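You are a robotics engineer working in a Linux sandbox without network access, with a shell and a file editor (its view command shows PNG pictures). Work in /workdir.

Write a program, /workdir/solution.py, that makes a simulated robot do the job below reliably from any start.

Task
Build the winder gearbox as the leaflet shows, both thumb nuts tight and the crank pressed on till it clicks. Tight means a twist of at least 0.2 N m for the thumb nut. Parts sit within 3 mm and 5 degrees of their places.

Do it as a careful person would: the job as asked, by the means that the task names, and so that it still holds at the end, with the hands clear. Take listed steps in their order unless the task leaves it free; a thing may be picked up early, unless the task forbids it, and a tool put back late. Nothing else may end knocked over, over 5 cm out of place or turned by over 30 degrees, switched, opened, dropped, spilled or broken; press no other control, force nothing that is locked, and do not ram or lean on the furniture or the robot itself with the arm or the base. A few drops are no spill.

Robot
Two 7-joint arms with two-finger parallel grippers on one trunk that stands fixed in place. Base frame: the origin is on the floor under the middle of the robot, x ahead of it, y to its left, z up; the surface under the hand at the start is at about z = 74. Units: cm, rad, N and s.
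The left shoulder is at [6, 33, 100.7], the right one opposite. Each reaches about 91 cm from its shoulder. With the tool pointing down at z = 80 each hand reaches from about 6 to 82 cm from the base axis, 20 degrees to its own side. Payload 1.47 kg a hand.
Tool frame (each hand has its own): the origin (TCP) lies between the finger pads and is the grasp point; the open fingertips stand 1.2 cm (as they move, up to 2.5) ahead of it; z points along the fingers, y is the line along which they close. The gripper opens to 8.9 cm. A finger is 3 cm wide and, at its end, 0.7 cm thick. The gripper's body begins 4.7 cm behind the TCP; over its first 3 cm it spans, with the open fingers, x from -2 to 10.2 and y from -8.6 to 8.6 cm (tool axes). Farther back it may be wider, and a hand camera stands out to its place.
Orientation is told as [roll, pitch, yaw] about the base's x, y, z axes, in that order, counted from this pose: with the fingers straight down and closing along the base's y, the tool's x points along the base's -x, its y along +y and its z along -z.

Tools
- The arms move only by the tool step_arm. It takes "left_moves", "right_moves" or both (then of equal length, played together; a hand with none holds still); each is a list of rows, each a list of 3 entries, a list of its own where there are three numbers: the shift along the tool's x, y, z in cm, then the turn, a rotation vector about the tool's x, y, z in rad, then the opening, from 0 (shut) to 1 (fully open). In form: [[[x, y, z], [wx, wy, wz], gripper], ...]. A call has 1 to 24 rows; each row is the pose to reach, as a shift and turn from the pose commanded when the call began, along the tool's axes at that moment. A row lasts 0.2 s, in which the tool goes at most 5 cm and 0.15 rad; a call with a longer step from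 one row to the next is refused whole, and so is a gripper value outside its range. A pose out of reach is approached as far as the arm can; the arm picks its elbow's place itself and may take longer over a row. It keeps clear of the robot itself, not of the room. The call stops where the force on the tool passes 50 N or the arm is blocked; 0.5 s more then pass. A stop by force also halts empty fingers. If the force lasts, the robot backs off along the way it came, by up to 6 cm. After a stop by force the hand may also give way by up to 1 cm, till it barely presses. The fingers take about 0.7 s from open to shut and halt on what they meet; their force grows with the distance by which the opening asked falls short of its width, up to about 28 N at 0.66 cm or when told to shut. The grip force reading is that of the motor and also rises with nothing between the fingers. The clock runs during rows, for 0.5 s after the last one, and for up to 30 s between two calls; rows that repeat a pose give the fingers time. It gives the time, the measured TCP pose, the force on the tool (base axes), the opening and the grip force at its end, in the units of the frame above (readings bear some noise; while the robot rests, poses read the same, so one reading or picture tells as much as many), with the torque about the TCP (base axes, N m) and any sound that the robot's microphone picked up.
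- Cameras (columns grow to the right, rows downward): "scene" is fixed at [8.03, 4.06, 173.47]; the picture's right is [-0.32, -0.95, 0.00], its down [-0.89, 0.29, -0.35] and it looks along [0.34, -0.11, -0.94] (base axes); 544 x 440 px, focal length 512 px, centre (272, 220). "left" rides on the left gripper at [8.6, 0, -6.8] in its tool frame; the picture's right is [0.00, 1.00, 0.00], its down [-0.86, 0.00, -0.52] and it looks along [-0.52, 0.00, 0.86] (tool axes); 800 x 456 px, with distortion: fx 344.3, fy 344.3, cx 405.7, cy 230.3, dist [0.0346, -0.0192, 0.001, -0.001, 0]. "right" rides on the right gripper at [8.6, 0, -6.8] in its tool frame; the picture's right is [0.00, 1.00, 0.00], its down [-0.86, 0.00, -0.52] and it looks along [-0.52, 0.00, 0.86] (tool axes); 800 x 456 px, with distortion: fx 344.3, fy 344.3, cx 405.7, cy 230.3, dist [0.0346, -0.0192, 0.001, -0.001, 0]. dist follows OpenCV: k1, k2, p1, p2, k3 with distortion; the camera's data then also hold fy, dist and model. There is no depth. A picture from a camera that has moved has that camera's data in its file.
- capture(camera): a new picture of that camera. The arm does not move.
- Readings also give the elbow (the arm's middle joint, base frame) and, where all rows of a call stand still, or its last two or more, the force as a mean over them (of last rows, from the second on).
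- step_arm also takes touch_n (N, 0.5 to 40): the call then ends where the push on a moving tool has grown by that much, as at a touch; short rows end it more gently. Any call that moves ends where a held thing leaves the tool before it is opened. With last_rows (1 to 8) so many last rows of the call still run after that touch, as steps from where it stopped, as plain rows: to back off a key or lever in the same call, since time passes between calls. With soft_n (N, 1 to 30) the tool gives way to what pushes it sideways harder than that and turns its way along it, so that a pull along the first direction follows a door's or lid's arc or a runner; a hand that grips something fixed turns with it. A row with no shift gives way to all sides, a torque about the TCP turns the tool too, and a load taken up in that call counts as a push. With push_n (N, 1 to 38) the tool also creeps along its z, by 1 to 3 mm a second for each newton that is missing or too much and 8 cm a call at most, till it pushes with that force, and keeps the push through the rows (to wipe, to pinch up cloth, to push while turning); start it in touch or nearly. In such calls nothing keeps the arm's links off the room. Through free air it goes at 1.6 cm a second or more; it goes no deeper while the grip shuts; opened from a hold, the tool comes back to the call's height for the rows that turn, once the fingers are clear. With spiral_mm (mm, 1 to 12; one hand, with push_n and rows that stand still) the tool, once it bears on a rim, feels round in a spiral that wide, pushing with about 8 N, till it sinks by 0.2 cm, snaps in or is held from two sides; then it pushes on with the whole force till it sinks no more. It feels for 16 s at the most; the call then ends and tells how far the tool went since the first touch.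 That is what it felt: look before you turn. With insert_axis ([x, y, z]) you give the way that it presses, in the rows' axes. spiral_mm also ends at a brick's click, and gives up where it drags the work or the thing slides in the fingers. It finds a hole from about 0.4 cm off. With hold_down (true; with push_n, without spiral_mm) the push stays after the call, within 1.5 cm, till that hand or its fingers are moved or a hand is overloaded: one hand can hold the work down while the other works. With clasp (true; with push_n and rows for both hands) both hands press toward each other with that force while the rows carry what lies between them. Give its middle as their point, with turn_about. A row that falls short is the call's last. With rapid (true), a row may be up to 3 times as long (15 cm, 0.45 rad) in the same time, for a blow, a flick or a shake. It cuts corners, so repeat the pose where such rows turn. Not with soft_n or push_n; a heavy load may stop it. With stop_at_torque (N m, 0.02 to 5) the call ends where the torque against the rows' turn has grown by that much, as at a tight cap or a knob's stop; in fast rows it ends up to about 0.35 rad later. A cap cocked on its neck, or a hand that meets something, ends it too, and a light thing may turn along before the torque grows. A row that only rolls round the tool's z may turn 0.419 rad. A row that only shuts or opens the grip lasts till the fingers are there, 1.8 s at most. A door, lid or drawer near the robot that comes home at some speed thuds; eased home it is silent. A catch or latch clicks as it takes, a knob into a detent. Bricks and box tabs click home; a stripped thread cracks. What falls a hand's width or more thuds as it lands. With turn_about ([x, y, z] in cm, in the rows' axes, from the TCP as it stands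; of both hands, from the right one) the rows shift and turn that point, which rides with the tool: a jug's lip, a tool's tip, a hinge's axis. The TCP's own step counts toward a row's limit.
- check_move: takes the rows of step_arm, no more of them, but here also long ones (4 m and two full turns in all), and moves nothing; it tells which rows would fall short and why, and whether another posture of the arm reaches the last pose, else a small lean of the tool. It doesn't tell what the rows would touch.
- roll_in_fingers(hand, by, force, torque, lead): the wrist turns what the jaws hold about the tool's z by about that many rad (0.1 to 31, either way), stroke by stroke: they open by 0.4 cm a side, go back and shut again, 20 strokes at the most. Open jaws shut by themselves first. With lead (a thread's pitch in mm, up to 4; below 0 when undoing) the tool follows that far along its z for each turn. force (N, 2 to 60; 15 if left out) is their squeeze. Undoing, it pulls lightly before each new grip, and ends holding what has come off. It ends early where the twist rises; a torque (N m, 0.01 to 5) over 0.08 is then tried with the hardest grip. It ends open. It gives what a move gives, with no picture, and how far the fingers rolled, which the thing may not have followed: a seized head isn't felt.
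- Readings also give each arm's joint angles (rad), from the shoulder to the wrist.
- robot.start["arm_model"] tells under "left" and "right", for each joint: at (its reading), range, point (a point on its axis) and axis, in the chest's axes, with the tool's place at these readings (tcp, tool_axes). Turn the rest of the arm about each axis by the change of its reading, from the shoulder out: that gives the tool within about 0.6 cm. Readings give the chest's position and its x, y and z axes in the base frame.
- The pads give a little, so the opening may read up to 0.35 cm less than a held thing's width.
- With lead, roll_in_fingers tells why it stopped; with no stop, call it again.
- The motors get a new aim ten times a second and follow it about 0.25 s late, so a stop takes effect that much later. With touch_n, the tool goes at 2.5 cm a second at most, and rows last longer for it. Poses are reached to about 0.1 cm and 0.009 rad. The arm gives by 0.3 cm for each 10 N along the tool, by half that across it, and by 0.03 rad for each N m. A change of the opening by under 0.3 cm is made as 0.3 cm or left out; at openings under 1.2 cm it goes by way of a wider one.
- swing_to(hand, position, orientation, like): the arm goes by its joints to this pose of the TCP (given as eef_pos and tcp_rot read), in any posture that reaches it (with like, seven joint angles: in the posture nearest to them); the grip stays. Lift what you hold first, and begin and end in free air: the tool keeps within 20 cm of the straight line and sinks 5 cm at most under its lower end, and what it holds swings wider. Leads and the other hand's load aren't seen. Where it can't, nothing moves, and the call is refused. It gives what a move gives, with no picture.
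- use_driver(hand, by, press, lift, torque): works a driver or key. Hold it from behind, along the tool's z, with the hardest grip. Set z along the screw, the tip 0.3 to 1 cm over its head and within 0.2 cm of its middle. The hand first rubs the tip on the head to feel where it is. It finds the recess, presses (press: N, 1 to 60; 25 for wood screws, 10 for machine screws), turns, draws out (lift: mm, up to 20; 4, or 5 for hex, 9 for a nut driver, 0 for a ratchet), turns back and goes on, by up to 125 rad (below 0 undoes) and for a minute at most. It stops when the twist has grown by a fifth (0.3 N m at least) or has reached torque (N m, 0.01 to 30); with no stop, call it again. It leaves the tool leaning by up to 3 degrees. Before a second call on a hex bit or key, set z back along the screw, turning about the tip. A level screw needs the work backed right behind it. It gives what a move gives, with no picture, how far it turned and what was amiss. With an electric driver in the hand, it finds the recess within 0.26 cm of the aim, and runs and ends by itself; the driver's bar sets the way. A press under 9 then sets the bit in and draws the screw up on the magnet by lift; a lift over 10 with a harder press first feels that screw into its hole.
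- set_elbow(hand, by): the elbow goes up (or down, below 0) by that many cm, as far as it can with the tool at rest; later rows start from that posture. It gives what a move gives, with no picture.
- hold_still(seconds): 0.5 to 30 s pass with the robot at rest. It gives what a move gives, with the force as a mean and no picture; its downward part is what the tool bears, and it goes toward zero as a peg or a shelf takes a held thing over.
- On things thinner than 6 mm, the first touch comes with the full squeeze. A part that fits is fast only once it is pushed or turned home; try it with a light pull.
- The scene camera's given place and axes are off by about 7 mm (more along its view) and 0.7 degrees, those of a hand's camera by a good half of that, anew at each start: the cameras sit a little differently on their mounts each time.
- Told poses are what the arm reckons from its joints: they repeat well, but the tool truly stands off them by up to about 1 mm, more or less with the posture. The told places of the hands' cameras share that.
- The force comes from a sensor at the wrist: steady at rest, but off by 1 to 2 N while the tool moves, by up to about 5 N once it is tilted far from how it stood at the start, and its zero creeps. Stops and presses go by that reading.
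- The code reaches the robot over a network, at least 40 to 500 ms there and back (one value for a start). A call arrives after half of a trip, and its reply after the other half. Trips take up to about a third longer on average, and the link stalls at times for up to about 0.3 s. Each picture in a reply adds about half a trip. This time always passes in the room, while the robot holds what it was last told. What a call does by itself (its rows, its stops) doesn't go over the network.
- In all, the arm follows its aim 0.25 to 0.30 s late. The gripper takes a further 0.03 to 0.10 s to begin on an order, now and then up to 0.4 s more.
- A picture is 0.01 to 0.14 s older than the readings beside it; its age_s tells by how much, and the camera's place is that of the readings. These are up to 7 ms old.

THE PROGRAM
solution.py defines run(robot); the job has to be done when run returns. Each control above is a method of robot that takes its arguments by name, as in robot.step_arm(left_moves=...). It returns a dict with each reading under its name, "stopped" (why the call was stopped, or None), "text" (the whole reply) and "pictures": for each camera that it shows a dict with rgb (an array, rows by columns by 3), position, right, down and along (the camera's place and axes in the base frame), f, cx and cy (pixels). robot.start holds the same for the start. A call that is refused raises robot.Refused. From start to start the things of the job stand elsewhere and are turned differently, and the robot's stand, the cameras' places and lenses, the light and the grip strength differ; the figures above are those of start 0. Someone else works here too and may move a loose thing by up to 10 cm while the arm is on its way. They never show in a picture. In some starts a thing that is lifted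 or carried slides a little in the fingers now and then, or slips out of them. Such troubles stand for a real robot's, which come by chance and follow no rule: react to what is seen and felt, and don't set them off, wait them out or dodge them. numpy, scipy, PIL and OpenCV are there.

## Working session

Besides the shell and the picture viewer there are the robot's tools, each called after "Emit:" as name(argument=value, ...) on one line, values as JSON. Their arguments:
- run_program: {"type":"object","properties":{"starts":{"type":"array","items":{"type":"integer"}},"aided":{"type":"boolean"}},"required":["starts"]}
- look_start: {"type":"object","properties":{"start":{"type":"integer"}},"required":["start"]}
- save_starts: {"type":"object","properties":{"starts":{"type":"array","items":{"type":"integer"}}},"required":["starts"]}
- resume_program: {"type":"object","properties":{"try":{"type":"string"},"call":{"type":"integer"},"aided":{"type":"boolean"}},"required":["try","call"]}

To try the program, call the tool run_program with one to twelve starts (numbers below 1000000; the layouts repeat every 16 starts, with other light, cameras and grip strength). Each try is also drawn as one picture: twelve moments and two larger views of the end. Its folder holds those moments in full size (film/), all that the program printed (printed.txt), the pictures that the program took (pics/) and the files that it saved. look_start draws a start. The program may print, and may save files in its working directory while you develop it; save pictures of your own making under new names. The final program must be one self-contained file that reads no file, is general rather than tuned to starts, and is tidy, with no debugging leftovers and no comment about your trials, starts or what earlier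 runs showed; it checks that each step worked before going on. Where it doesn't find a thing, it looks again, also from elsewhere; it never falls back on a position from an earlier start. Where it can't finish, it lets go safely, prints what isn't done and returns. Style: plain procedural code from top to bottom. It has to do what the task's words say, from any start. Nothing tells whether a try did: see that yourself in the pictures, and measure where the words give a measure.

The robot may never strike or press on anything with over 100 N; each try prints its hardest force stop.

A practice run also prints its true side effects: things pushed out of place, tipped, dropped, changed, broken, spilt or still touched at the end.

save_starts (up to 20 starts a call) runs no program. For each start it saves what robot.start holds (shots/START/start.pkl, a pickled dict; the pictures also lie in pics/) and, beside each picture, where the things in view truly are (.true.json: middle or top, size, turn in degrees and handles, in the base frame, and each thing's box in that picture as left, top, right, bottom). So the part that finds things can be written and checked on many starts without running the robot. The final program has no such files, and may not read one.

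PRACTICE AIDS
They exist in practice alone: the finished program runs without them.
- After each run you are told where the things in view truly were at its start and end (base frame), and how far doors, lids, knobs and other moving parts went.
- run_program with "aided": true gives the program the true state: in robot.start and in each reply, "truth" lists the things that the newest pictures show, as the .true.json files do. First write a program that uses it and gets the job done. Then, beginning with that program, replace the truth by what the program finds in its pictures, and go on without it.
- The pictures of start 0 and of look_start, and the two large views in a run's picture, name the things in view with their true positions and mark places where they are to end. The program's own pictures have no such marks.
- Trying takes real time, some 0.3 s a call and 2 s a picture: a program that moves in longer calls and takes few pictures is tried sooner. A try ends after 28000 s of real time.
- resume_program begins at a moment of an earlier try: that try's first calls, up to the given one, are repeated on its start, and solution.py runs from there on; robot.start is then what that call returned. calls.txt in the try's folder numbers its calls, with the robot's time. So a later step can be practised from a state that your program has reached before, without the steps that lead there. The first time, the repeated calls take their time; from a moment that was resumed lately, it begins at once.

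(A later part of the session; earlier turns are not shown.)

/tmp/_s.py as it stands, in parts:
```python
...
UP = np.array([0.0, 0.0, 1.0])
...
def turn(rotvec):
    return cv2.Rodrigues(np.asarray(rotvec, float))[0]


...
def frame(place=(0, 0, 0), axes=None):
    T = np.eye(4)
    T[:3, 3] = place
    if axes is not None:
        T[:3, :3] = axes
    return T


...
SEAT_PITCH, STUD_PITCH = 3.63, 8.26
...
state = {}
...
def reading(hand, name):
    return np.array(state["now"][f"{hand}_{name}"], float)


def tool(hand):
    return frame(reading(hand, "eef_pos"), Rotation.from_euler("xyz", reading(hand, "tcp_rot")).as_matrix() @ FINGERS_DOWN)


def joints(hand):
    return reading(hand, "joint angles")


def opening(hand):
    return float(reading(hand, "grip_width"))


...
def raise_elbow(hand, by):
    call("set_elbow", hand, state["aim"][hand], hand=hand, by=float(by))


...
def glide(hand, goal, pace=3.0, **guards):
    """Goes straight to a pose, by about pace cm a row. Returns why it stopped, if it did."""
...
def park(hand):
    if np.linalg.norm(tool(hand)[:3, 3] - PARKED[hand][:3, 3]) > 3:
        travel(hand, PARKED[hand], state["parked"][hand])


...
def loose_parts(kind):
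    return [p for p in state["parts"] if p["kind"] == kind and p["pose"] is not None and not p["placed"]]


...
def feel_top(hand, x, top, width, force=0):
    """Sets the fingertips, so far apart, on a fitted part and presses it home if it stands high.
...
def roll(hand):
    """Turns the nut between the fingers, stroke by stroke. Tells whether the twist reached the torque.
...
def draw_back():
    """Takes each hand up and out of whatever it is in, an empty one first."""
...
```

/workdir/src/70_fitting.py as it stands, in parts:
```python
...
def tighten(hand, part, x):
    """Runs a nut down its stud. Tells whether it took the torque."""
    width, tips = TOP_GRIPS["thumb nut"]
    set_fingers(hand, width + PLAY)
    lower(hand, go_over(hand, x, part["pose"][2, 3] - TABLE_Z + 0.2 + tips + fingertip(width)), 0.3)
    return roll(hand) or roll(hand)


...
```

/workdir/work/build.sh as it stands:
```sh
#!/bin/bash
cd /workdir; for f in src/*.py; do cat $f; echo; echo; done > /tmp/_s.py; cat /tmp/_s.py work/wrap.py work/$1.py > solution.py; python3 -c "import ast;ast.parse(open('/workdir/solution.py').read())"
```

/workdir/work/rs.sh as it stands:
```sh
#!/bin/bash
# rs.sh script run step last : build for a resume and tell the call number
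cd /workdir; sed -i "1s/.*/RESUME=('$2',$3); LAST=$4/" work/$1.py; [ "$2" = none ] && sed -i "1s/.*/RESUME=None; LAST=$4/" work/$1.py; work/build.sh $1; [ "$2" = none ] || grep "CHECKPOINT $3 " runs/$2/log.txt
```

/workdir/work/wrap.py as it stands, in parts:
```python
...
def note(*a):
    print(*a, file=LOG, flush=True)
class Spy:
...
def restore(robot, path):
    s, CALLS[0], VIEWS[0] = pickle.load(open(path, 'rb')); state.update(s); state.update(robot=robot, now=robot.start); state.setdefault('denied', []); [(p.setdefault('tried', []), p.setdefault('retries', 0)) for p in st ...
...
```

```bash
cd /workdir; grep -v -E "^\s+(fit|view|held|at )" runs/044_start423/log.txt | cut -c1-400 | head -90; grep -E "#4(4[5-9]|5[0-6]) " runs/042_start423/log.txt | cut -c1-450
```

```text
CHECKPOINT 12 call 429
PICK thumb nut [ 72.123 -33.9    74.   ] [0. 0. 1.] 0.0 right fit (0, 0, 0.3) 2.9 1.57 [0. 0. 0.]
  #430 711s step r [68.57, -8.23, 86.9] [0.002, -0.002, 1.569] F [0.2, -0.2, 0.0] Mz -0.01 w 4.07    q [ 0.468  0.826 -0.155  1.122  0.124  1.204  1.89 ]
  #431 712s swin r [72.06, -33.98, 87.78] [0.002, -0.003, 1.567] F [0.3, -0.1, -0.1] Mz -0.01 w 4.07    q [ 0.082  0.761 -0.152  1.208  0.117  1.183  1.499]
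  #433 714s step r [72.11, -33.93, 79.2] [0.004, -0.002, 1.569] F [0.0, -0.2, -0.3] Mz 0.0 w 4.07    q [ 0.082  0.862 -0.145  1.285  0.133  1.007  1.489]
  #435 715s step r [72.15, -33.92, 78.26] [0.0, -0.003, 1.569] F [0.1, -0.3, 0.3] Mz 0.0 w 4.07    q [ 0.082  0.876 -0.143  1.288  0.136  0.986  1.487]
  #436 717s step r [72.16, -33.95, 76.83] [0.002, -0.002, 1.569] F [0.1, -0.3, 0.2] Mz 0.0 w 4.07 {'touch_n': 3.5}   q [ 0.082  0.901 -0.141  1.288  0.138  0.963  1.485]
  #437 718s step r [72.15, -33.95, 76.83] [0.002, -0.002, 1.569] F [0.2, -0.4, 0.4] Mz 0.0 w 2.74    q [ 0.082  0.901 -0.141  1.288  0.14   0.963  1.485]
  #438 720s step r [72.15, -33.9, 85.33] [0.002, -0.002, 1.571] F [0.3, -0.3, -0.5] Mz 0.0 w 2.74    q [ 0.087  0.787 -0.157  1.234  0.126  1.131  1.494]
FIT thumb nut [8.26 0.   6.9 ] right
  #439 722s swin r [67.69, -26.43, 86.66] [0.005, -0.002, 3.133] F [0.0, -0.4, -1.2] Mz -0.01 w 2.74    q [ 0.234  0.611 -0.166  1.492  0.103  1.051  0.054]
  #440 725s swin r [61.57, -20.07, 87.19] [-0.005, -0.004, -1.574] F [0.1, 0.0, -0.5] Mz 0.0 w 2.74    q [ 0.389  0.438 -0.185  1.745  0.093  0.972 -1.4  ]
   base moves [0.043 0.03 ] -0.0016
  #442 726s step r [68.54, -20.14, 87.19] [0.001, -0.003, -1.574] F [0.1, -0.2, -0.4] Mz 0.0 w 2.74    q [ 0.323  0.67  -0.166  1.379  0.112  1.101 -1.426]
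  #443 728s step r [68.54, -20.11, 84.61] [0.001, -0.003, -1.574] F [0.4, -0.2, -0.4] Mz 0.0 w 2.74 {'touch_n': 4}   q [ 0.319  0.7   -0.159  1.405  0.113  1.045 -1.428]
   goal [ 68.573 -20.179  83.712]
  #444 730s step r [68.55, -20.15, 84.2] [0.001, -0.003, -1.574] F [0.1, -0.6, -1.4] Mz -0.01 w 2.74 {'touch_n': 2.5} stopped in row 8 (right hand): the force on the tool changed by as much as was asked  q [ 0.319  0.703 -0.159  1.412  0.115  1.035 -1.428]
  #445 736s step r [68.55, -20.15, 84.2] [0.001, -0.003, -1.574] F [0.7, -0.8, 0.7] Mz -0.01 w 2.74 {'push_n': 3}   q [ 0.318  0.703 -0.155  1.412  0.112  1.035 -1.426]
  #446 742s step r [68.52, -20.06, 84.16] [0.002, -0.005, 2.115] F [-0.2, -0.7, 2.6] Mz 0.02 w 2.74 {'push_n': 4}   q [ 0.6    0.785 -0.569  1.388  0.447  1.101  0.986]
  #447 743s step r [68.54, -20.04, 84.02] [0.003, -0.005, 2.115] F [0.3, -0.2, -0.3] Mz 0.0 w 4.03    q [ 0.6    0.787 -0.569  1.389  0.447  1.1    0.986]
  #448 744s step r [68.55, -20.04, 84.05] [0.002, -0.005, 2.115] F [0.2, 0.0, -0.1] Mz 0.0 w 4.03    q [ 0.6    0.787 -0.569  1.389  0.447  1.1    0.986]
  #449 744s step r [68.55, -20.04, 84.04] [0.002, -0.005, 2.115] F [0.5, -0.1, -0.2] Mz 0.0 w 4.03    q [ 0.6    0.787 -0.569  1.389  0.447  1.1    0.986]
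  #450 745s step r [68.52, -20.07, 84.17] [0.002, -0.005, 2.115] F [0.1, -0.1, 0.1] Mz 0.0 w 4.03 {'touch_n': 4}   q [ 0.6    0.785 -0.569  1.388  0.445  1.101  0.986]
  #451 807s roll r [68.55, -20.13, 83.73] [0.009, 0.0, 0.192] F [0.1, 0.1, 0.0] Mz 0.0 w 4.18 {'by': 31, 'force': 15, 'torque': 0.3, 'lead': 1.25}  fingers rolled: 17.628 | strokes: 7 q [ 0.602  0.789 -0.572  1.398  0.459  1.087  2.899]
  #452 879s roll r [68.46, -20.06, 83.59] [0.0, 0.004, -1.705] F [-0.2, -0.4, 0.2] Mz 0.0 w 4.18 {'by': 31, 'force': 15, 'torque': 0.3, 'lead': 1.25} the twist at the wrist rose to the torque asked for fingers rolled: 7.173 | strokes: 8 q [ 0.     0.721  0.279  1.419 -0.209  1.028 -1.115]
  #453 880s step r [68.45, -20.06, 85.8] [0.002, 0.005, -1.707] F [0.1, 0.0, -0.3] Mz -0.01 w 4.18    q [-0.002  0.695  0.284  1.4   -0.202  1.075 -1.121]
  #454 881s step r [68.45, -20.05, 85.8] [0.002, 0.005, -1.705] F [-0.1, -0.2, -0.1] Mz -0.01 w 1.22    q [-0.002  0.695  0.284  1.398 -0.202  1.075 -1.121]
  #455 882s step r [68.55, -20.17, 85.85] [0.002, 0.005, -1.707] F [-0.3, -0.1, 0.0] Mz 0.0 w 1.22    q [-0.003  0.696  0.284  1.393 -0.202  1.077 -1.122]
  #456 883s step r [68.57, -20.15, 85.27] [0.002, 0.005, -1.705] F [-0.1, -0.3, 0.1] Mz 0.0 w 1.22 {'touch_n': 4}   q [-0.002  0.705  0.283  1.396 -0.204  1.066 -1.121]
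  #457 885s step r [68.57, -20.11, 84.64] [0.0, 0.004, -1.705] F [-0.1, -0.4, 0.5] Mz 0.0 w 1.22 {'touch_n': 3} stopped in row 9 (right hand): the force on the tool changed by as much as was asked  q [-0.002  0.714  0.281  1.401 -0.206  1.054 -1.119]
   TOP off 0.04
  #458 886s step r [68.57, -20.13, 86.83] [0.002, 0.005, -1.705] F [-0.3, -0.2, -0.3] Mz 0.0 w 1.22    q [-0.003  0.688  0.286  1.381 -0.199  1.1   -1.124]
CHECKPOINT 13 call 458
PICK thumb nut [ 72.151 -47.07   74.   ] [-0. -0.  1.] 0.0 right put down (0, 0, 0.3) 15.9 -2.09 [-0.13   0.075  0.   ]
  #459 888s step r [68.58, -20.13, 86.85] [0.002, 0.005, -1.705] F [-0.2, -0.6, -0.2] Mz -0.01 w 4.03    q [-0.003  0.688  0.286  1.379 -0.199  1.101 -1.124]
  #460 890s swin r [72.97, -45.66, 87.72] [-0.002, -0.15, -2.096] F [0.0, -0.3, -0.4] Mz -0.01 w 4.03    q [ 0.136  1.023 -0.627  0.866  0.387  1.412 -1.356]
  #462 892s step r [72.32, -46.79, 79.42] [-0.002, -0.15, -2.096] F [0.1, -0.3, 0.0] Mz -0.01 w 4.03    q [ 0.15   1.068 -0.59   1.035  0.396  1.206 -1.381]
  #464 894s step r [72.19, -46.91, 78.33] [-0.002, -0.15, -2.096] F [-0.1, -0.5, -0.2] Mz 0.0 w 4.03    q [ 0.148  1.079 -0.583  1.049  0.398  1.183 -1.382]
  #465 897s step r [72.11, -47.11, 76.83] [-0.002, -0.15, -2.096] F [0.0, -0.5, 0.1] Mz -0.02 w 4.03 {'touch_n': 3.5}   q [ 0.143  1.096 -0.574  1.058  0.401  1.155 -1.386]
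  #466 898s step r [72.11, -47.11, 76.84] [-0.002, -0.15, -2.096] F [0.0, -0.3, -0.1] Mz -0.01 w 2.74    q [ 0.143  1.096 -0.574  1.058  0.401  1.155 -1.386]
  #467 899s step r [72.06, -47.18, 85.31] [-0.002, -0.15, -2.096] F [0.3, -0.3, -0.5] Mz -0.02 w 2.74    q [ 0.147  0.998 -0.618  0.991  0.377  1.318 -1.388]
PUT DOWN
  #468 902s swin r [47.13, -1.4, 87.71] [-0.003, -0.152, -1.571] F [0.3, -0.3, -0.6] Mz -0.01 w 2.74    q [ 0.874  0.335 -0.194  1.869 -0.059  1.044 -0.85 ]
  #469 904s step r [46.98, -2.91, 79.87] [0.0, -0.149, -1.571] F [-0.3, -0.3, -0.6] Mz 0.0 w 2.74    q [ 0.843  0.429 -0.18   1.984 -0.056  0.829 -0.857]
  #471 906s step r [46.97, -2.9, 78.89] [0.007, -0.15, -1.572] F [-0.2, -0.5, -0.5] Mz 0.0 w 2.74    q [ 0.843  0.447 -0.18   1.993 -0.061  0.798 -0.848]
  #472 907s step r [47.0, -2.94, 77.38] [0.007, -0.15, -1.572] F [0.1, -0.6, -0.6] Mz 0.0 w 2.74 {'touch_n': 3}   q [ 0.838  0.476 -0.175  1.997 -0.059  0.763 -0.846]
  #473 910s step r [47.04, -2.92, 76.85] [0.007, -0.15, -1.572] F [0.1, -0.2, 0.2] Mz -0.01 w 2.74 {'touch_n': 2} stopped in row 11 (right hand): the force on the tool changed by as much as was asked  q [ 0.836  0.489 -0.173  1.997 -0.058  0.752 -0.846]
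  #474 911s step r [47.04, -2.93, 76.85] [0.007, -0.148, -1.572] F [0.1, -0.2, -0.2] Mz -0.01 w 4.03    q [ 0.836  0.489 -0.173  1.997 -0.058  0.75  -0.846]
  #475 913s step r [46.96, -2.52, 79.39] [0.009, -0.148, -1.571] F [0.0, -0.4, -0.2] Mz -0.01 w 4.03    q [ 0.841  0.442 -0.171  1.983 -0.066  0.812 -0.84 ]
  #476 914s step r [46.89, -1.28, 87.73] [0.009, -0.148, -1.571] F [0.1, -0.5, -0.2] Mz -0.01 w 4.03    q [ 0.848  0.321 -0.157  1.885 -0.08   1.028 -0.829]
PICK thumb nut [47. -3. 74.] [0. 0. 1.] 0.524 right fit (0, 0, 0.3) 2.4 -1.05 [0. 0. 0.]
  #477 915s step r [46.93, -1.28, 87.73] [0.007, -0.15, -1.572] F [0.0, -0.2, -0.1] Mz 0.0 w 4.03    q [ 0.848  0.323 -0.159  1.883 -0.08   1.03  -0.829]
  #478 917s swin r [47.03, -2.96, 87.88] [0.0, 0.002, -1.047] F [-0.1, -0.4, 0.3] Mz -0.01 w 4.03    q [ 0.859  0.234 -0.239  2.021  0.072  0.894 -1.515]
  #480 919s step r [47.08, -2.9, 79.16] [-0.002, 0.0, -1.047] F [0.5, -0.2, 0.1] Mz 0.0 w 4.03    q [ 0.822  0.396 -0.197  2.079  0.12   0.679 -1.546]
  #482 920s step r [47.15, -2.88, 78.2] [0.0, 0.0, -1.049] F [0.2, -0.4, 0.1] Mz -0.01 w 4.03    q [ 0.817  0.419 -0.19   2.079  0.127  0.656 -1.552]
  #483 922s step r [47.17, -2.93, 76.81] [-0.001, 0.0, -1.049] F [0.2, 0.0, -0.1] Mz 0.0 w 4.03 {'touch_n': 3.5}   q [ 0.81   0.449 -0.182  2.08   0.134  0.623 -1.557]
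  #484 923s step r [47.17, -2.93, 76.82] [0.0, 0.0, -1.049] F [0.2, -0.6, -0.2] Mz -0.01 w 2.74    q [ 0.81   0.449 -0.182  2.08   0.136  0.623 -1.557]
  #485 925s step r [47.15, -2.99, 85.37] [-0.001, 0.0, -1.049] F [0.2, -0.4, -0.8] Mz -0.02 w 2.74    q [ 0.813  0.276 -0.194  2.042  0.072  0.831 -1.513]
FIT thumb nut [-8.26  0.    6.9 ] right
  #486 927s swin r [61.73, -3.52, 87.29] [0.002, -0.002, -0.005] F [0.1, -0.3, -0.5] Mz -0.01 w 2.74    q [ 0.592  0.635 -0.143  1.431  0.098  1.08  -2.705]
   base moves [-0.073 -0.014] -0.001
  #488 929s step r [68.62, -3.61, 87.26] [0.002, -0.002, -0.005] F [0.3, -0.5, -0.6] Mz -0.01 w 2.74    q [ 0.499  0.922 -0.12   0.941  0.101  1.281 -2.738]
  #489 930s step r [68.64, -3.63, 84.68] [0.002, -0.002, -0.005] F [0.1, -0.7, -0.6] Mz 0.0 w 2.74 {'touch_n': 4}   q [ 0.497  0.939 -0.115  0.984  0.099  1.22  -2.74 ]
   goal [68.599 -3.636 83.707]
  #490 933s step r [68.59, -3.69, 84.22] [0.002, 0.0, -0.005] F [-0.2, -2.1, -1.0] Mz 0.02 w 2.74 {'touch_n': 2.5} stopped in row 8 (right hand): the force on the tool changed by as much as was asked  q [ 0.497  0.941 -0.113  0.995  0.099  1.21  -2.74 ]
  #491 938s step r [68.6, -3.68, 84.22] [0.002, -0.002, -0.007] F [-0.8, -3.4, 2.3] Mz 0.01 w 2.74 {'push_n': 3}   q [ 0.496  0.941 -0.11   0.995  0.096  1.21  -2.738]
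  #492 944s step r [68.46, -3.72, 84.15] [0.003, -0.003, -2.594] F [-4.0, -4.4, 4.1] Mz 0.02 w 2.74 {'push_n': 4}   q [ 0.674  0.986 -0.459  0.986  0.396  1.25  -0.274]
  #493 945s step r [68.45, -3.72, 84.14] [0.002, -0.003, -2.594] F [0.4, -0.3, 0.1] Mz 0.0 w 4.03    q [ 0.674  0.984 -0.459  0.99   0.396  1.248 -0.274]
  #494 946s step r [68.46, -3.72, 84.15] [0.002, -0.003, -2.594] F [0.4, -0.3, 0.0] Mz -0.01 w 4.03    q [ 0.674  0.984 -0.459  0.99   0.396  1.248 -0.274]
  #495 947s step r [68.59, -3.58, 83.99] [0.003, -0.003, -2.594] F [-0.1, -0.5, -0.1] Mz -0.01 w 4.03    q [ 0.672  0.993 -0.457  0.974  0.396  1.251 -0.271]
  #496 947s step r [68.59, -3.57, 84.19] [0.003, -0.002, -2.594] F [0.2, -0.6, -0.2] Mz -0.01 w 4.03 {'touch_n': 4}   q [ 0.67   0.991 -0.457  0.972  0.396  1.255 -0.271]
  #497 1010s roll r [68.58, -3.69, 83.83] [0.012, -0.003, 0.534] F [0.2, -0.5, -0.1] Mz 0.0 w 4.1 {'by': 31, 'force': 15, 'torque': 0.3, 'lead': 1.25}  fingers rolled: 18.85 | strokes: 7 q [ 0.67   0.986 -0.457  0.995  0.414  1.237  2.871]
  #498 1052s roll r [68.6, -3.68, 83.78] [-0.007, -0.003, -2.658] F [0.3, -0.6, 0.0] Mz -0.01 w 4.1 {'by': 31, 'force': 15, 'torque': 0.3, 'lead': 1.25} the twist at the wrist rose to the torque asked for fingers rolled: 4.067 | strokes: 5 q [ 0.389  0.951  0.091  0.988 -0.072  1.211 -0.016]
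  #499 1054s step r [68.57, -3.71, 85.81] [-0.007, -0.003, -2.658] F [0.5, -0.8, -0.6] Mz -0.01 w 4.1    q [ 0.389  0.932  0.091  0.96  -0.072  1.255 -0.017]
  #500 1054s step r [68.56, -3.71, 85.82] [-0.007, -0.003, -2.658] F [0.2, -0.3, -0.4] Mz -0.02 w 1.19    q [ 0.389  0.932  0.091  0.96  -0.072  1.257 -0.017]
  #501 1055s step r [68.56, -3.58, 85.84] [-0.007, -0.003, -2.658] F [0.2, -0.6, -0.3] Mz -0.01 w 1.19    q [ 0.391  0.935  0.091  0.955 -0.072  1.258 -0.016]
  #502 1057s step r [68.56, -3.69, 85.26] [-0.002, 0.004, -2.658] F [0.1, -0.3, -0.3] Mz -0.01 w 1.19 {'touch_n': 4}   q [ 0.389  0.927  0.089  0.99  -0.073  1.227 -0.014]
  #503 1060s step r [68.57, -3.68, 84.63] [-0.002, 0.002, -2.658] F [-0.1, -0.8, 0.7] Mz -0.01 w 1.19 {'touch_n': 3} stopped in row 9 (right hand): the force on the tool changed by as much as was asked  q [ 0.391  0.934  0.089  0.995 -0.075  1.213 -0.014]
   TOP off 0.03
  #504 1060s step r [68.47, -3.67, 86.91] [-0.002, 0.004, -2.658] F [0.3, -0.4, -0.2] Mz -0.01 w 1.19    q [ 0.391  0.911  0.091  0.969 -0.073  1.26  -0.014]
CHECKPOINT 14 call 504
PICK crank [50.334  3.563 75.084] [ 0.893 -0.45  -0.02 ] 1.105 left hand over (4.2, 0, 3.9) 1.7 2.68 [0. 0. 0.]
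  #505 1064s swin r [32.97, -33.05, 103.94] [0.0, 0.0, 1.573] F [0.5, -0.4, -0.4] Mz -0.01 w 1.19    q [-0.208 -0.74   0.145  2.449  0.099  1.429  1.454]
  #506 1065s step l [32.99, 39.92, 104.06] [0.0, -0.002, -1.572] F [-0.8, 1.3, -1.1] Mz 0.0 w 2.77    q [-0.267 -0.696  0.01   2.426  0.009  1.412  1.307]
  #507 1067s swin l [55.75, 5.55, 87.75] [0.0, -0.005, 2.675] F [-0.2, 1.4, -1.4] Mz 0.01 w 2.77    q [ 0.489  0.417  0.017  1.752 -0.009  0.977  0.044]
  #509 1069s step l [55.76, 5.51, 80.06] [-0.002, -0.007, 2.684] F [-0.4, 0.9, -1.0] Mz -0.01 w 2.77    q [ 0.489  0.538  0.017  1.808 -0.016  0.803  0.058]
  #511 1070s step l [55.72, 5.58, 79.01] [-0.002, -0.002, 2.693] F [-0.6, 1.2, -0.8] Mz -0.01 w 2.77    q [ 0.49   0.552  0.016  1.82  -0.014  0.773  0.066]
  #512 1072s step l [55.71, 5.58, 76.7] [-0.002, -0.002, 2.693] F [-0.6, 1.0, -0.8] Mz 0.01 w 2.77 {'touch_n': 3.5}   q [ 0.489  0.597  0.017  1.824 -0.016  0.724  0.066]
  #513 1074s step l [55.7, 5.58, 76.69] [-0.002, -0.004, 2.693] F [-0.6, 1.1, -0.7] Mz 0.01 w 1.48    q [ 0.489  0.597  0.017  1.824 -0.016  0.724  0.066]
  #514 1075s step l [55.73, 5.52, 85.27] [-0.002, -0.004, 2.692] F [-0.6, 1.0, -1.2] Mz 0.0 w 1.48    q [ 0.485  0.449  0.024  1.78  -0.016  0.915  0.066]
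  #445 736s step r [68.51, -20.23, 84.15] [-0.002, -0.004, -1.573] F [1.0, -0.2, 0.8] Mz -0.01 w 2.74 {'push_n': 3}   q [ 0.312  0.705 -0.152  1.408  0.11   1.04  -1.429]
  #446 742s step r [68.44, -20.02, 84.09] [0.0, -0.005, 2.122] F [-3.1, 0.4, 3.0] Mz 0.02 w 2.74 {'push_n': 4}   q [ 0.6    0.782 -0.565  1.395  0.443  1.094  0.981]
  #447 744s step r [68.43, -20.03, 84.08] [0.0, -0.003, 2.122] F [-0.2, -0.4, -0.1] Mz 0.0 w 4.03    q [ 0.602  0.78  -0.565  1.398  0.443  1.093  0.983]
  #448 744s step r [68.57, -20.11, 83.99] [0.0, -0.003, 2.122] F [0.0, -0.2, 0.1] Mz 0.0 w 4.03    q [ 0.597  0.784 -0.564  1.393  0.443  1.093  0.979]
  #449 745s step r [68.56, -20.13, 84.12] [0.0, -0.003, 2.122] F [0.2, 0.0, 0.1] Mz 0.0 w 4.03 {'touch_n': 4}   q [ 0.599  0.782 -0.565  1.393  0.443  1.094  0.981]
  #450 807s roll r [68.5, -20.17, 83.73] [0.014, 0.0, 0.197] F [0.2, 0.1, 0.0] Mz 0.0 w 4.1 {'by': 31, 'force': 15, 'torque': 0.3, 'lead': np.float64(1.25)}  fingers rolled: 17.628 | strokes: 7 q [ 0.599  0.787 -0.569  1.4    0.461  1.087  2.89 ]
  #451 867s roll r [68.21, -20.11, 83.65] [0.011, 0.009, -0.304] F [0.1, -0.1, -0.1] Mz 0.0 w 4.1 {'by': 31, 'force': 15, 'torque': 0.3, 'lead': np.float64(1.25)}  fingers rolled: 8.186 | strokes: 7 q [ 0.963  1.489 -1.681  1.34   1.524  1.705  3.063]
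  #452 868s step r [68.19, -20.0, 84.21] [0.009, 0.008, -0.295] F [0.0, 0.0, 0.0] Mz -0.01 w 4.1    q [ 0.963  1.478 -1.684  1.333  1.515  1.712  3.06 ]
  #453 869s step r [68.14, -20.07, 84.22] [0.009, 0.009, -0.297] F [-1.4, -2.3, 0.1] Mz -0.04 w 2.74    q [ 0.962  1.478 -1.684  1.333  1.515  1.712  3.058]
  #454 870s step r [68.19, -20.06, 84.22] [0.005, 0.009, -0.297] F [-5.6, -4.2, 2.7] Mz -0.07 w 2.74    q [ 0.958  1.499 -1.709  1.328  1.538  1.73   3.061]
  #455 871s step r [68.19, -20.06, 84.22] [0.002, 0.009, -0.299] F [-4.6, -1.6, 0.3] Mz -0.03 w 2.74 {'touch_n': 4} stopped in row 3 (right hand): the force on the tool changed by as much as was asked  q [ 0.958  1.497 -1.707  1.326  1.532  1.73   3.063]
  #456 872s step r [68.19, -20.06, 84.22] [0.0, 0.009, -0.299] F [-4.3, -1.8, 0.0] Mz -0.02 w 2.74 {'touch_n': 3} stopped in row 3 (right hand): the force on the tool changed by as much as was asked  q [ 0.958  1.496 -1.703  1.325  1.529  1.728  3.065]
```

```bash
cd /workdir; cat > work/e14.py <<'E'
RESUME=('042_start423',12); LAST=13
def run(robot):
    restore(Spy(robot),'/workdir/runs/%s/ck_%d.pkl'%RESUME); state.setdefault('heard',''); CALLS[0]=451
    hand='right'
    state['aim'][hand]=tool(hand); state['asked'][hand]=opening(hand)
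    part=min(loose_parts('thumb nut'),key=lambda p:abs(p['pose'][1,3]+34))
    place=np.array([STUD_PITCH,0,6.9]); part['pose']=state['base']@frame(place+0.3*UP)
    note('elbow',reading(hand,'elbow'), joints(hand))
    try:
        elbow=119.0
        glide(hand, state["aim"][hand] @ frame(axes=turn([0, 0, -2.2])))
        note('elbow',reading(hand,'elbow'))
        raise_elbow(hand, elbow - reading(hand, "elbow")[2])
        note('elbow',reading(hand,'elbow'), state['now']['text'])
        state["aim"][hand] = tool(hand)
        note('tight',roll(hand)); note('elbow',reading(hand,'elbow'))
        note(feel_top(hand, STUD_PITCH, 6.9+1.2, 1.2, 0)); draw_back(); park(hand)
    except Exception: note(traceback.format_exc())
E
work/build.sh e14
```

```text
(no output)
```

Emit:
resume_program(try="042_start423", call=451)

```text
start 423: the program ran to its end; ended at 911 s after 10 calls; force stops 0; side effects: none; picture: runs/045_start423/film.png
truly, at the start (base frame, cm): crank gear middle [76.3, 16.9, 78.2], turned 136.0 degrees; double gear middle [53.7, -8.3, 77.0], turned -172.0 degrees; spool pinion middle [78.8, -5.6, 77.0], turned 74.0 degrees; ball bearing middle [63.9, -29.2, 74.4], turned 156.0 degrees; ball bearing middle [89.2, -37.8, 74.4], turned -65.0 degrees; ball bearing middle [60.4, -3.9, 74.4], turned -88.0 degrees; ball bearing middle [70.6, -28.9, 74.4], turned -172.0 degrees; ball bearing middle [65.7, -46.1, 74.4], turned -73.0 degrees; ball bearing middle [79.4, -11.4, 74.4], turned 44.0 degrees; bearing plate middle [56.4, 18.3, 74.4], turned -129.0 degrees; spacer tube middle [57.0, -27.8, 76.0], turned 21.0 degrees; spacer tube middle [68.8, 13.1, 76.3], turned 155.0 degrees; thumb nut middle [72.1, -47.2, 74.6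], turned 169.0 degrees; thumb nut middle [72.1, -34.1, 74.6], turned 95.0 degrees; crank middle [53.4, 4.2, 74.9], turned 63.0 degrees; gearbox base middle [68.5, -12.0, 77.8], turned -90.0 degrees
truly, at the end (base frame, cm): crank gear middle [68.5, -8.5, 79.2], turned 80.0 degrees; double gear middle [68.5, -12.1, 78.3], turned 171.0 degrees; spool pinion middle [68.5, -15.7, 78.4], turned -45.0 degrees; ball bearing middle [68.5, -8.5, 75.9], turned -16.0 degrees; ball bearing middle [68.5, -8.5, 80.8], turned 173.0 degrees; ball bearing middle [68.5, -15.7, 75.9], turned -166.0 degrees; ball bearing middle [68.4, -15.7, 80.8], turned -46.0 degrees; ball bearing middle [68.5, -12.1, 80.8], turned 76.0 degrees; bearing plate middle [68.5, -12.1, 80.4], turned -90.0 degrees; spacer tube middle [68.4, -20.3, 78.0], turned -159.0 degrees; spacer tube middle [68.5, -3.9, 78.0], turned 95.0 degrees; thumb nut middle [72.1, -47.2, 74.6], turned 169.0 degrees; thumb nut middle [68.4, -20.3, 81.5], turned -100.0 degrees; crank middle [53.4, 4.2, 74.9], turned 63.0 degrees; brown mailer right front ear middle [50.6, 46.8, 74.1], turned to -0.0 degrees (shut 90.0, open 0.0); brown mailer front wall middle [50.5, 59.0, 74.1], turned to 0.0 degrees (shut 90.0, open 0.0)
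truly, parts that move: brown mailer right front ear turns from 90 (shut) to 0 (open) degrees: -0 at the start, -0 to -0 on the way, -0 at the end; brown mailer front wall turns from 90 (shut) to 0 (open) degrees: 0 at the start, 0 to 0 on the way, 0 at the end; brown mailer right inner wall turns from 90 (shut) to 0 (open) degrees: 0 at the start, 0 to 0 on the way, 0 at the end; brown mailer right wall top turns from 90 (shut) to 0 (open) degrees: 0 at the start, 0 to 0 on the way, 0 at the end
```

```bash
cd /workdir; cut -c1-420 runs/045_start423/log.txt; grep -E "#45[01] " runs/044_start423/log.txt | head -2; grep -n "elbow" runs/044_start423/calls.txt | head -3
```

```text
elbow [ 26.91 -12.   103.71] [ 0.963  1.489 -1.681  1.34   1.524  1.705  3.063]
  #452 872s step r [68.21, -20.02, 83.66] [0.002, -0.012, 1.894] F [0.4, -0.1, 0.1] Mz 0.0 w 4.1    q [ 0.965  1.463 -1.651  1.339  1.492  1.682  0.867]
elbow [ 26.8 -12.  104.3]
  #453 874s set_ r [68.19, -20.05, 83.68] [0.0, -0.011, 1.895] F [0.1, -0.6, 0.2] Mz 0.0 w 4.1 {'by': 14.700000000000003}   q [ 0.597  0.775 -0.557  1.415  0.445  1.079  1.203]
elbow [ 27.09 -22.   118.5 ] time: 874.1
left_eef_pos: [33.01, 39.93, 104.1]
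left_tcp_rot: [0.0, -0.002, -1.573]
left_wrist_force: [-0.5, 0.7, -0.9]
left_moment: [-0.1, -0.09, -0.01]
left_grip_width: 5.76
left_gripper_force: 0.1
left_joint angles: [-0.267, -0.696, 0.01, 2.426, 0.009, 1.412, 1.307]
left_elbow: [-8.19, 29.08, 126.48]
right_eef_pos: [68.19, -20.05, 83.68]
right_tcp_rot: [0.0, -0.011, 1.895]
right_wrist_force: [0.1, -0.6, 0.2]
right_moment: [0.09, 0.01, 0.0]
right_grip_width: 4.1
right_gripper_force: 0.0
right_joint angles: [0.597, 0.775, -0.557, 1.415, 0.445, 1.079, 1.203]
right_elbow: [27.09, -22.0, 118.5]
chest position: [0.0, -0.02, 100.7]
chest axes: [[1.0, 0.0, 0.0], [0.0, 1.0, 0.0001], [0.0, -0.0001, 1.0]]
  #454 901s roll r [68.4, -20.2, 83.78] [-0.005, -0.01, 2.824] F [0.2, -0.2, 0.1] Mz 0.0 w 4.1 {'by': 31, 'force': 15, 'torque': 0.3, 'lead': 1.25} the twist at the wrist rose to the torque asked for fingers rolled: 1.99 | strokes: 4 q [ 0.414  0.724 -0.297  1.41   0.237  1.047  0.384]
tight True
elbow [ 27.8  -25.09 119.29]
  #455 902s step r [68.43, -20.22, 85.77] [-0.005, -0.009, 2.824] F [-0.1, 0.0, -0.3] Mz 0.0 w 4.1    q [ 0.414  0.702 -0.3    1.389  0.227  1.089  0.391]
  #456 903s step r [68.42, -20.23, 85.79] [-0.005, -0.009, 2.824] F [0.0, -0.3, -0.3] Mz 0.0 w 1.22    q [ 0.414  0.702 -0.3    1.389  0.227  1.091  0.391]
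  #457 904s step r [68.55, -20.18, 85.8] [0.0, 0.002, 2.824] F [0.4, -0.1, 0.0] Mz -0.01 w 1.22    q [ 0.421  0.702 -0.304  1.391  0.22   1.08   0.398]
  #458 905s step r [68.58, -20.19, 85.25] [0.0, 0.002, 2.824] F [0.1, -0.2, 0.0] Mz -0.01 w 1.22 {'touch_n': 4}   q [ 0.419  0.709 -0.302  1.395  0.222  1.07   0.396]
  #459 907s step r [68.59, -20.19, 84.6] [0.0, 0.002, 2.824] F [-0.3, -0.6, 0.8] Mz -0.01 w 1.22 {'touch_n': 3} stopped in row 8 (right hand): the force on the tool changed by as much as was asked  q [ 0.419  0.716 -0.3    1.401  0.223  1.058  0.394]
   TOP off -0.0
-9.107233196914422e-05
  #460 908s step r [68.58, -20.2, 86.9] [0.0, 0.002, 2.824] F [0.2, -0.4, -0.3] Mz 0.0 w 1.22    q [ 0.419  0.689 -0.304  1.377  0.213  1.105  0.401]
  #461 911s swin r [32.98, -32.98, 103.99] [0.002, 0.0, 1.574] F [0.3, -0.2, 0.0] Mz 0.0 w 1.22    q [-0.218 -0.74   0.154  2.447  0.105  1.431  1.449]
  #450 745s step r [68.52, -20.07, 84.17] [0.002, -0.005, 2.115] F [0.1, -0.1, 0.1] Mz 0.0 w 4.03 {'touch_n': 4}   q [ 0.6    0.785 -0.569  1.388  0.445  1.101  0.986]
  #451 807s roll r [68.55, -20.13, 83.73] [0.009, 0.0, 0.192] F [0.1, 0.1, 0.0] Mz 0.0 w 4.18 {'by': 31, 'force': 15, 'torque': 0.3, 'lead': 1.25}  fingers rolled: 17.628 | strokes: 7 q [ 0.602  0.789 -0.572  1.398  0.459  1.087  2.899]
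```

```bash
cd /workdir; sed -i 's/    return roll(hand) or roll(hand)/    return any(roll(hand) for _ in range(3))/' src/70_fitting.py; work/rs.sh e9 042_start327 13 15; grep -E "^(PICK|FIT|PUT|HAND|>>|CHECKPOINT|SEARCH)" runs/042_start327/log.txt | tail -42 | cut -c1-170
```

```text
CHECKPOINT 13 call 477
FIT bearing [0.  0.  6.4] right
CHECKPOINT 11 call 405
PICK bearing [ 89.308 -37.819  74.   ] [-0.  0.  1.] -0.0 right put down (0, 0, 0.24) 19.0 2.62 [-0.3  -0.52  0.  ]
PUT DOWN
PICK bearing [47. -3. 74.] [0. 0. 1.] 0.0 right fit (0, 0, 0.24) 2.5 2.09 [0. 0. 0.]
FIT bearing [-3.63  0.    6.4 ] right
CHECKPOINT 12 call 449
PICK thumb nut [ 72.201 -34.075  74.   ] [ 0. -0.  1.] 0.0 right fit (0, 0, 0.3) 2.9 1.57 [0. 0. 0.]
FIT thumb nut [8.26 0.   6.9 ] right
CHECKPOINT 13 call 477
PICK thumb nut [ 72.18  -47.246  74.   ] [-0. -0.  1.] 0.0 right put down (0, 0, 0.3) 16.1 -2.09 [-0.13   0.075  0.   ]
PUT DOWN
PICK thumb nut [47. -3. 74.] [0. 0. 1.] 0.524 right fit (0, 0, 0.3) 2.4 -1.05 [0. 0. 0.]
>> Trouble: the thumb nut has slipped out of the fingers.
SEARCH ['thumb nut']
PICK thumb nut [52.722  0.548 74.   ] [-0. -0.  1.] 0.0 right fit (0, 0, 0.3) 4.7 2.09 [0. 0. 0.]
FIT thumb nut [-8.26  0.    6.9 ] right
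>> Trouble: the thumb nut is 0.3 cm off its height.
PICK thumb nut [68.636 -3.729 81.2  ] [ 0. -0.  1.] -1.569 right fit (0, 0, 0.3) 5.2 2.1 [0. 0. 0.]
FIT thumb nut [-8.26  0.    6.9 ] right
>> Trouble: the thumb nut is 0.3 cm off its height.
PICK thumb nut [68.645 -3.723 81.2  ] [ 0. -0.  1.] -1.57 right fit (0, 0, 0.3) 5.2 2.1 [0. 0. 0.]
FIT thumb nut [-8.26  0.    6.9 ] right
>> Trouble: the thumb nut is 0.3 cm off its height.
PICK thumb nut [68.616 -3.685 81.2  ] [ 0. -0.  1.] -1.569 right fit (0, 0, 0.3) 5.2 2.1 [0. 0. 0.]
FIT thumb nut [-8.26  0.    6.9 ] right
>> Trouble: the thumb nut does not take the thread this way up.
PUT DOWN
PICK thumb nut [47.  -3.  75.2] [ 0.  0. -1.] 2.094 right put down (0, 0, 0) 16.7 -0.26 [-0.116 -0.435  0.   ]
PUT DOWN
PICK thumb nut [47.427 -3.427 75.38 ] [-0.707  0.707  0.   ] 0.785 right put down (0, 0, 0.6) 11.3 -0.79 [0. 0. 0.]
PUT DOWN
>> Trouble: the thumb nut has slipped out of the fingers.
SEARCH ['thumb nut']
PICK thumb nut [ 61.998 -21.192  74.   ] [ 0. -0.  1.] 0.0 right fit (0, 0, 0.3) 5.5 0.0 [0. 0. 0.]
FIT thumb nut [-8.26  0.    6.9 ] right
CHECKPOINT 14 call 757
PICK crank [50.522  3.431 75.062] [ 0.894 -0.447 -0.015] 1.108 left hand over (4.2, 0, 3.9) 1.8 2.68 [0. 0. 0.]
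HAND OVER
FIT crank [-3.63  0.    8.  ] right
>> The gearbox is built: both thumb nuts are tight and the crank has clicked.
CHECKPOINT end call 797
```

Emit:
resume_program(try="042_start327", call=477)

```text
start 327: the program ran to its end; ended at 1273 s after 105 calls; force stops 0; side effects: none; picture: runs/046_start327/film.png
truly, at the start (base frame, cm): crank gear middle [76.3, 16.9, 78.2], turned 136.0 degrees; double gear middle [53.7, -8.3, 77.0], turned -172.0 degrees; spool pinion middle [78.8, -5.6, 77.0], turned 74.0 degrees; ball bearing middle [63.9, -29.2, 74.4], turned 156.0 degrees; ball bearing middle [89.2, -37.8, 74.4], turned -65.0 degrees; ball bearing middle [60.4, -3.9, 74.4], turned -88.0 degrees; ball bearing middle [70.6, -28.9, 74.4], turned -172.0 degrees; ball bearing middle [65.7, -46.1, 74.4], turned -73.0 degrees; ball bearing middle [79.4, -11.4, 74.4], turned 44.0 degrees; bearing plate middle [56.4, 18.3, 74.4], turned -129.0 degrees; spacer tube middle [57.0, -27.8, 76.0], turned 21.0 degrees; spacer tube middle [68.8, 13.1, 76.3], turned 155.0 degrees; thumb nut middle [72.1, -47.2, 74.6], turned 169.0 degrees; thumb nut middle [72.1, -34.1, 74.6], turned 95.0 degrees; crank middle [53.4, 4.2, 74.9], turned 63.0 degrees; red bracket middle [64.0, 31.2, 75.0], turned -98.0 degrees
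truly, at the end (base frame, cm): crank gear middle [68.7, -8.3, 79.3], turned 97.0 degrees; double gear middle [68.7, -11.8, 78.3], turned 166.0 degrees; spool pinion middle [68.6, -15.5, 78.3], turned -66.0 degrees; ball bearing middle [68.6, -8.2, 75.9], turned -19.0 degrees; ball bearing middle [68.7, -8.2, 80.8], turned -105.0 degrees; ball bearing middle [68.6, -15.5, 75.9], turned -167.0 degrees; ball bearing middle [68.6, -15.5, 80.8], turned -47.0 degrees; ball bearing middle [68.7, -11.9, 80.8], turned -14.0 degrees; bearing plate middle [68.7, -11.8, 80.4], turned -90.0 degrees; spacer tube middle [68.6, -20.0, 78.0], turned -159.0 degrees; spacer tube middle [68.7, -3.6, 78.0], turned 125.0 degrees; thumb nut middle [68.7, -3.6, 81.5], turned 71.0 degrees; thumb nut middle [68.6, -20.0, 81.5], turned -93.0 degrees; crank middle [68.7, -10.3, 84.3], turned -90.0 degrees; brown mailer right inner wall middle [59.5, 39.8, 74.1], turned to 0.0 degrees (shut 90.0, open 0.0); brown mailer right wall top middle [59.5, 43.0, 74.1], turned to 0.0 degrees (shut 90.0, open 0.0)
truly, parts that move: brown mailer right front ear turns from 90 (shut) to 0 (open) degrees: -0 at the start, -0 to -0 on the way, -0 at the end; brown mailer right inner wall turns from 90 (shut) to 0 (open) degrees: 0 at the start, 0 to 0 on the way, 0 at the end; brown mailer right wall top turns from 90 (shut) to 0 (open) degrees: 0 at the start, 0 to 0 on the way, 0 at the end
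The gearbox is built: both thumb nuts are tight and the crank has clicked.
```

```bash
cd /workdir; grep -E "^(PICK|FIT|PUT|HAND|>>|CHECKPOINT|SEARCH)" runs/046_start327/log.txt | cut -c1-170;  grep -v -E "^\s+(fit|view|held|at )" runs/046_start327/log.txt | grep -A22 "^FIT thumb" | cut -c1-250 | head -60
```

```text
CHECKPOINT 13 call 477
PICK thumb nut [ 72.18  -47.246  74.   ] [-0. -0.  1.] 0.0 right put down (0, 0, 0.3) 16.1 -2.09 [-0.13   0.075  0.   ]
PUT DOWN
PICK thumb nut [47. -3. 74.] [0. 0. 1.] 0.524 right fit (0, 0, 0.3) 2.4 -1.05 [0. 0. 0.]
>> Trouble: the thumb nut has slipped out of the fingers.
SEARCH ['thumb nut']
PICK thumb nut [45.714 -4.118 74.   ] [-0.  0.  1.] 0.0 right fit (0, 0, 0.3) 2.4 2.09 [0. 0. 0.]
FIT thumb nut [-8.26  0.    6.9 ] right
CHECKPOINT 14 call 541
PICK crank [50.522  3.431 75.062] [ 0.894 -0.447 -0.015] 1.108 left hand over (4.2, 0, 3.9) 1.8 2.68 [0. 0. 0.]
HAND OVER
FIT crank [-3.63  0.    8.  ] right
>> The gearbox is built: both thumb nuts are tight and the crank has clicked.
CHECKPOINT end call 582
FIT thumb nut [-8.26  0.    6.9 ] right
  #521 977s swin r [54.21, -3.08, 86.73] [0.016, -0.007, -2.097] F [0.5, 0.5, 0.0] Mz 0.05 w 2.74    q [ 0.726  0.431 -0.19   1.773  0.077  0.946 -0.536]
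  #522 980s swin r [61.67, -3.66, 87.18] [-0.004, -0.002, -0.003] F [0.6, 0.5, 0.0] Mz 0.05 w 2.74    q [ 0.6    0.635 -0.154  1.435  0.099  1.079 -2.709]
   base moves [-0.038 -0.032] 0.0062
  #524 982s step r [68.65, -3.69, 87.17] [-0.002, -0.002, -0.003] F [0.7, 0.3, 0.0] Mz 0.05 w 2.74    q [ 0.504  0.923 -0.129  0.942  0.105  1.281 -2.742]
  #525 984s step r [68.65, -3.73, 84.62] [-0.002, -0.002, -0.005] F [0.3, 0.4, 0.2] Mz 0.05 w 2.74 {'touch_n': 4}   q [ 0.503  0.939 -0.124  0.988  0.103  1.22  -2.742]
   goal [68.594 -3.726 83.687]
  #526 986s step r [68.61, -3.78, 84.14] [-0.002, -0.002, -0.005] F [0.1, -0.4, -0.8] Mz 0.06 w 2.74 {'touch_n': 2.5} stopped in row 9 (right hand): the force on the tool changed by as much as was asked  q [ 0.503  0.941 -0.122  1.     0.103  1.208 -
  #527 992s step r [68.61, -3.78, 84.14] [-0.002, 0.0, -0.005] F [-1.9, -2.2, 2.8] Mz 0.04 w 2.74 {'push_n': 3}   q [ 0.501  0.942 -0.119  0.995  0.099  1.21  -2.742]
  #528 997s step r [68.6, -3.77, 84.1] [-0.004, -0.005, -2.601] F [-1.8, -1.6, 3.3] Mz 0.08 w 2.74 {'push_n': 4}   q [ 0.667  0.995 -0.461  0.969  0.405  1.26  -0.271]
  #529 999s step r [68.6, -3.77, 84.1] [-0.004, -0.005, -2.601] F [0.4, 0.6, 0.7] Mz 0.05 w 4.03    q [ 0.667  0.995 -0.461  0.97   0.405  1.26  -0.271]
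  #530 1000s step r [68.6, -3.77, 84.1] [-0.004, -0.005, -2.601] F [0.4, 0.5, 0.7] Mz 0.05 w 4.03    q [ 0.667  0.995 -0.461  0.97   0.405  1.26  -0.271]
  #531 1001s step r [68.58, -3.79, 83.96] [-0.004, -0.005, -2.601] F [0.4, 0.5, 0.6] Mz 0.05 w 4.03    q [ 0.667  0.995 -0.461  0.972  0.405  1.257 -0.271]
  #532 1002s step r [68.65, -3.7, 84.19] [-0.004, -0.005, -2.601] F [0.2, 0.3, 0.5] Mz 0.05 w 4.03 {'touch_n': 4}   q [ 0.665  0.998 -0.459  0.962  0.405  1.265 -0.269]
  #533 1065s roll r [68.6, -3.83, 83.85] [0.014, -0.007, 0.538] F [0.4, 0.6, 0.7] Mz 0.06 w 4.14 {'by': 31, 'force': 15, 'torque': 0.3, 'lead': 1.25}  fingers rolled: 18.85 | strokes: 7 q [ 0.67   0.979 -0.457  1.007  0.414  1.23   2.862]
  #534 1140s roll r [68.78, -3.56, 84.01] [-0.005, -0.007, 1.904] F [0.6, 0.5, 0.9] Mz 0.06 w 6.23 {'by': 31, 'force': 15, 'torque': 0.3, 'lead': 1.25} it turns too hard, or the strokes slip, at about 0.27 N m fingers rolled: 8.343 | strokes: 8 q [ 0
  #535 1190s roll r [68.67, -3.51, 83.95] [-0.012, 0.002, 2.634] F [0.8, 0.7, 1.1] Mz 0.05 w 4.1 {'by': 31, 'force': 15, 'torque': 0.3, 'lead': 1.25} the twist at the wrist rose to the torque asked for fingers rolled: 5.149 | strokes: 6 q [ 0.866  1.
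  #536 1191s step r [68.59, -3.5, 85.73] [-0.012, 0.002, 2.632] F [0.9, 0.6, 1.0] Mz 0.05 w 4.1    q [ 0.859  1.114 -0.948  0.946  0.84   1.396  0.635]
  #537 1192s step r [68.61, -3.5, 85.78] [-0.012, 0.002, 2.632] F [0.9, 0.8, 1.1] Mz 0.05 w 1.25    q [ 0.859  1.114 -0.948  0.944  0.84   1.396  0.637]
  #538 1193s step r [68.53, -3.7, 85.77] [-0.004, -0.002, 2.634] F [0.8, 0.7, 1.1] Mz 0.05 w 1.25    q [ 0.855  1.114 -0.946  0.939  0.834  1.405  0.637]
  #539 1194s step r [68.57, -3.7, 85.28] [-0.004, -0.002, 2.634] F [0.7, 0.7, 1.0] Mz 0.05 w 1.25 {'touch_n': 4}   q [ 0.855  1.121 -0.942  0.942  0.836  1.398  0.635]
  #540 1197s step r [68.59, -3.73, 84.62] [-0.004, -0.002, 2.632] F [1.0, 0.7, 1.7] Mz 0.05 w 1.25 {'touch_n': 3} stopped in row 9 (right hand): the force on the tool changed by as much as was asked  q [ 0.855  1.126 -0.937  0.951  0.836  1.384  0.63
   TOP off 0.02
```

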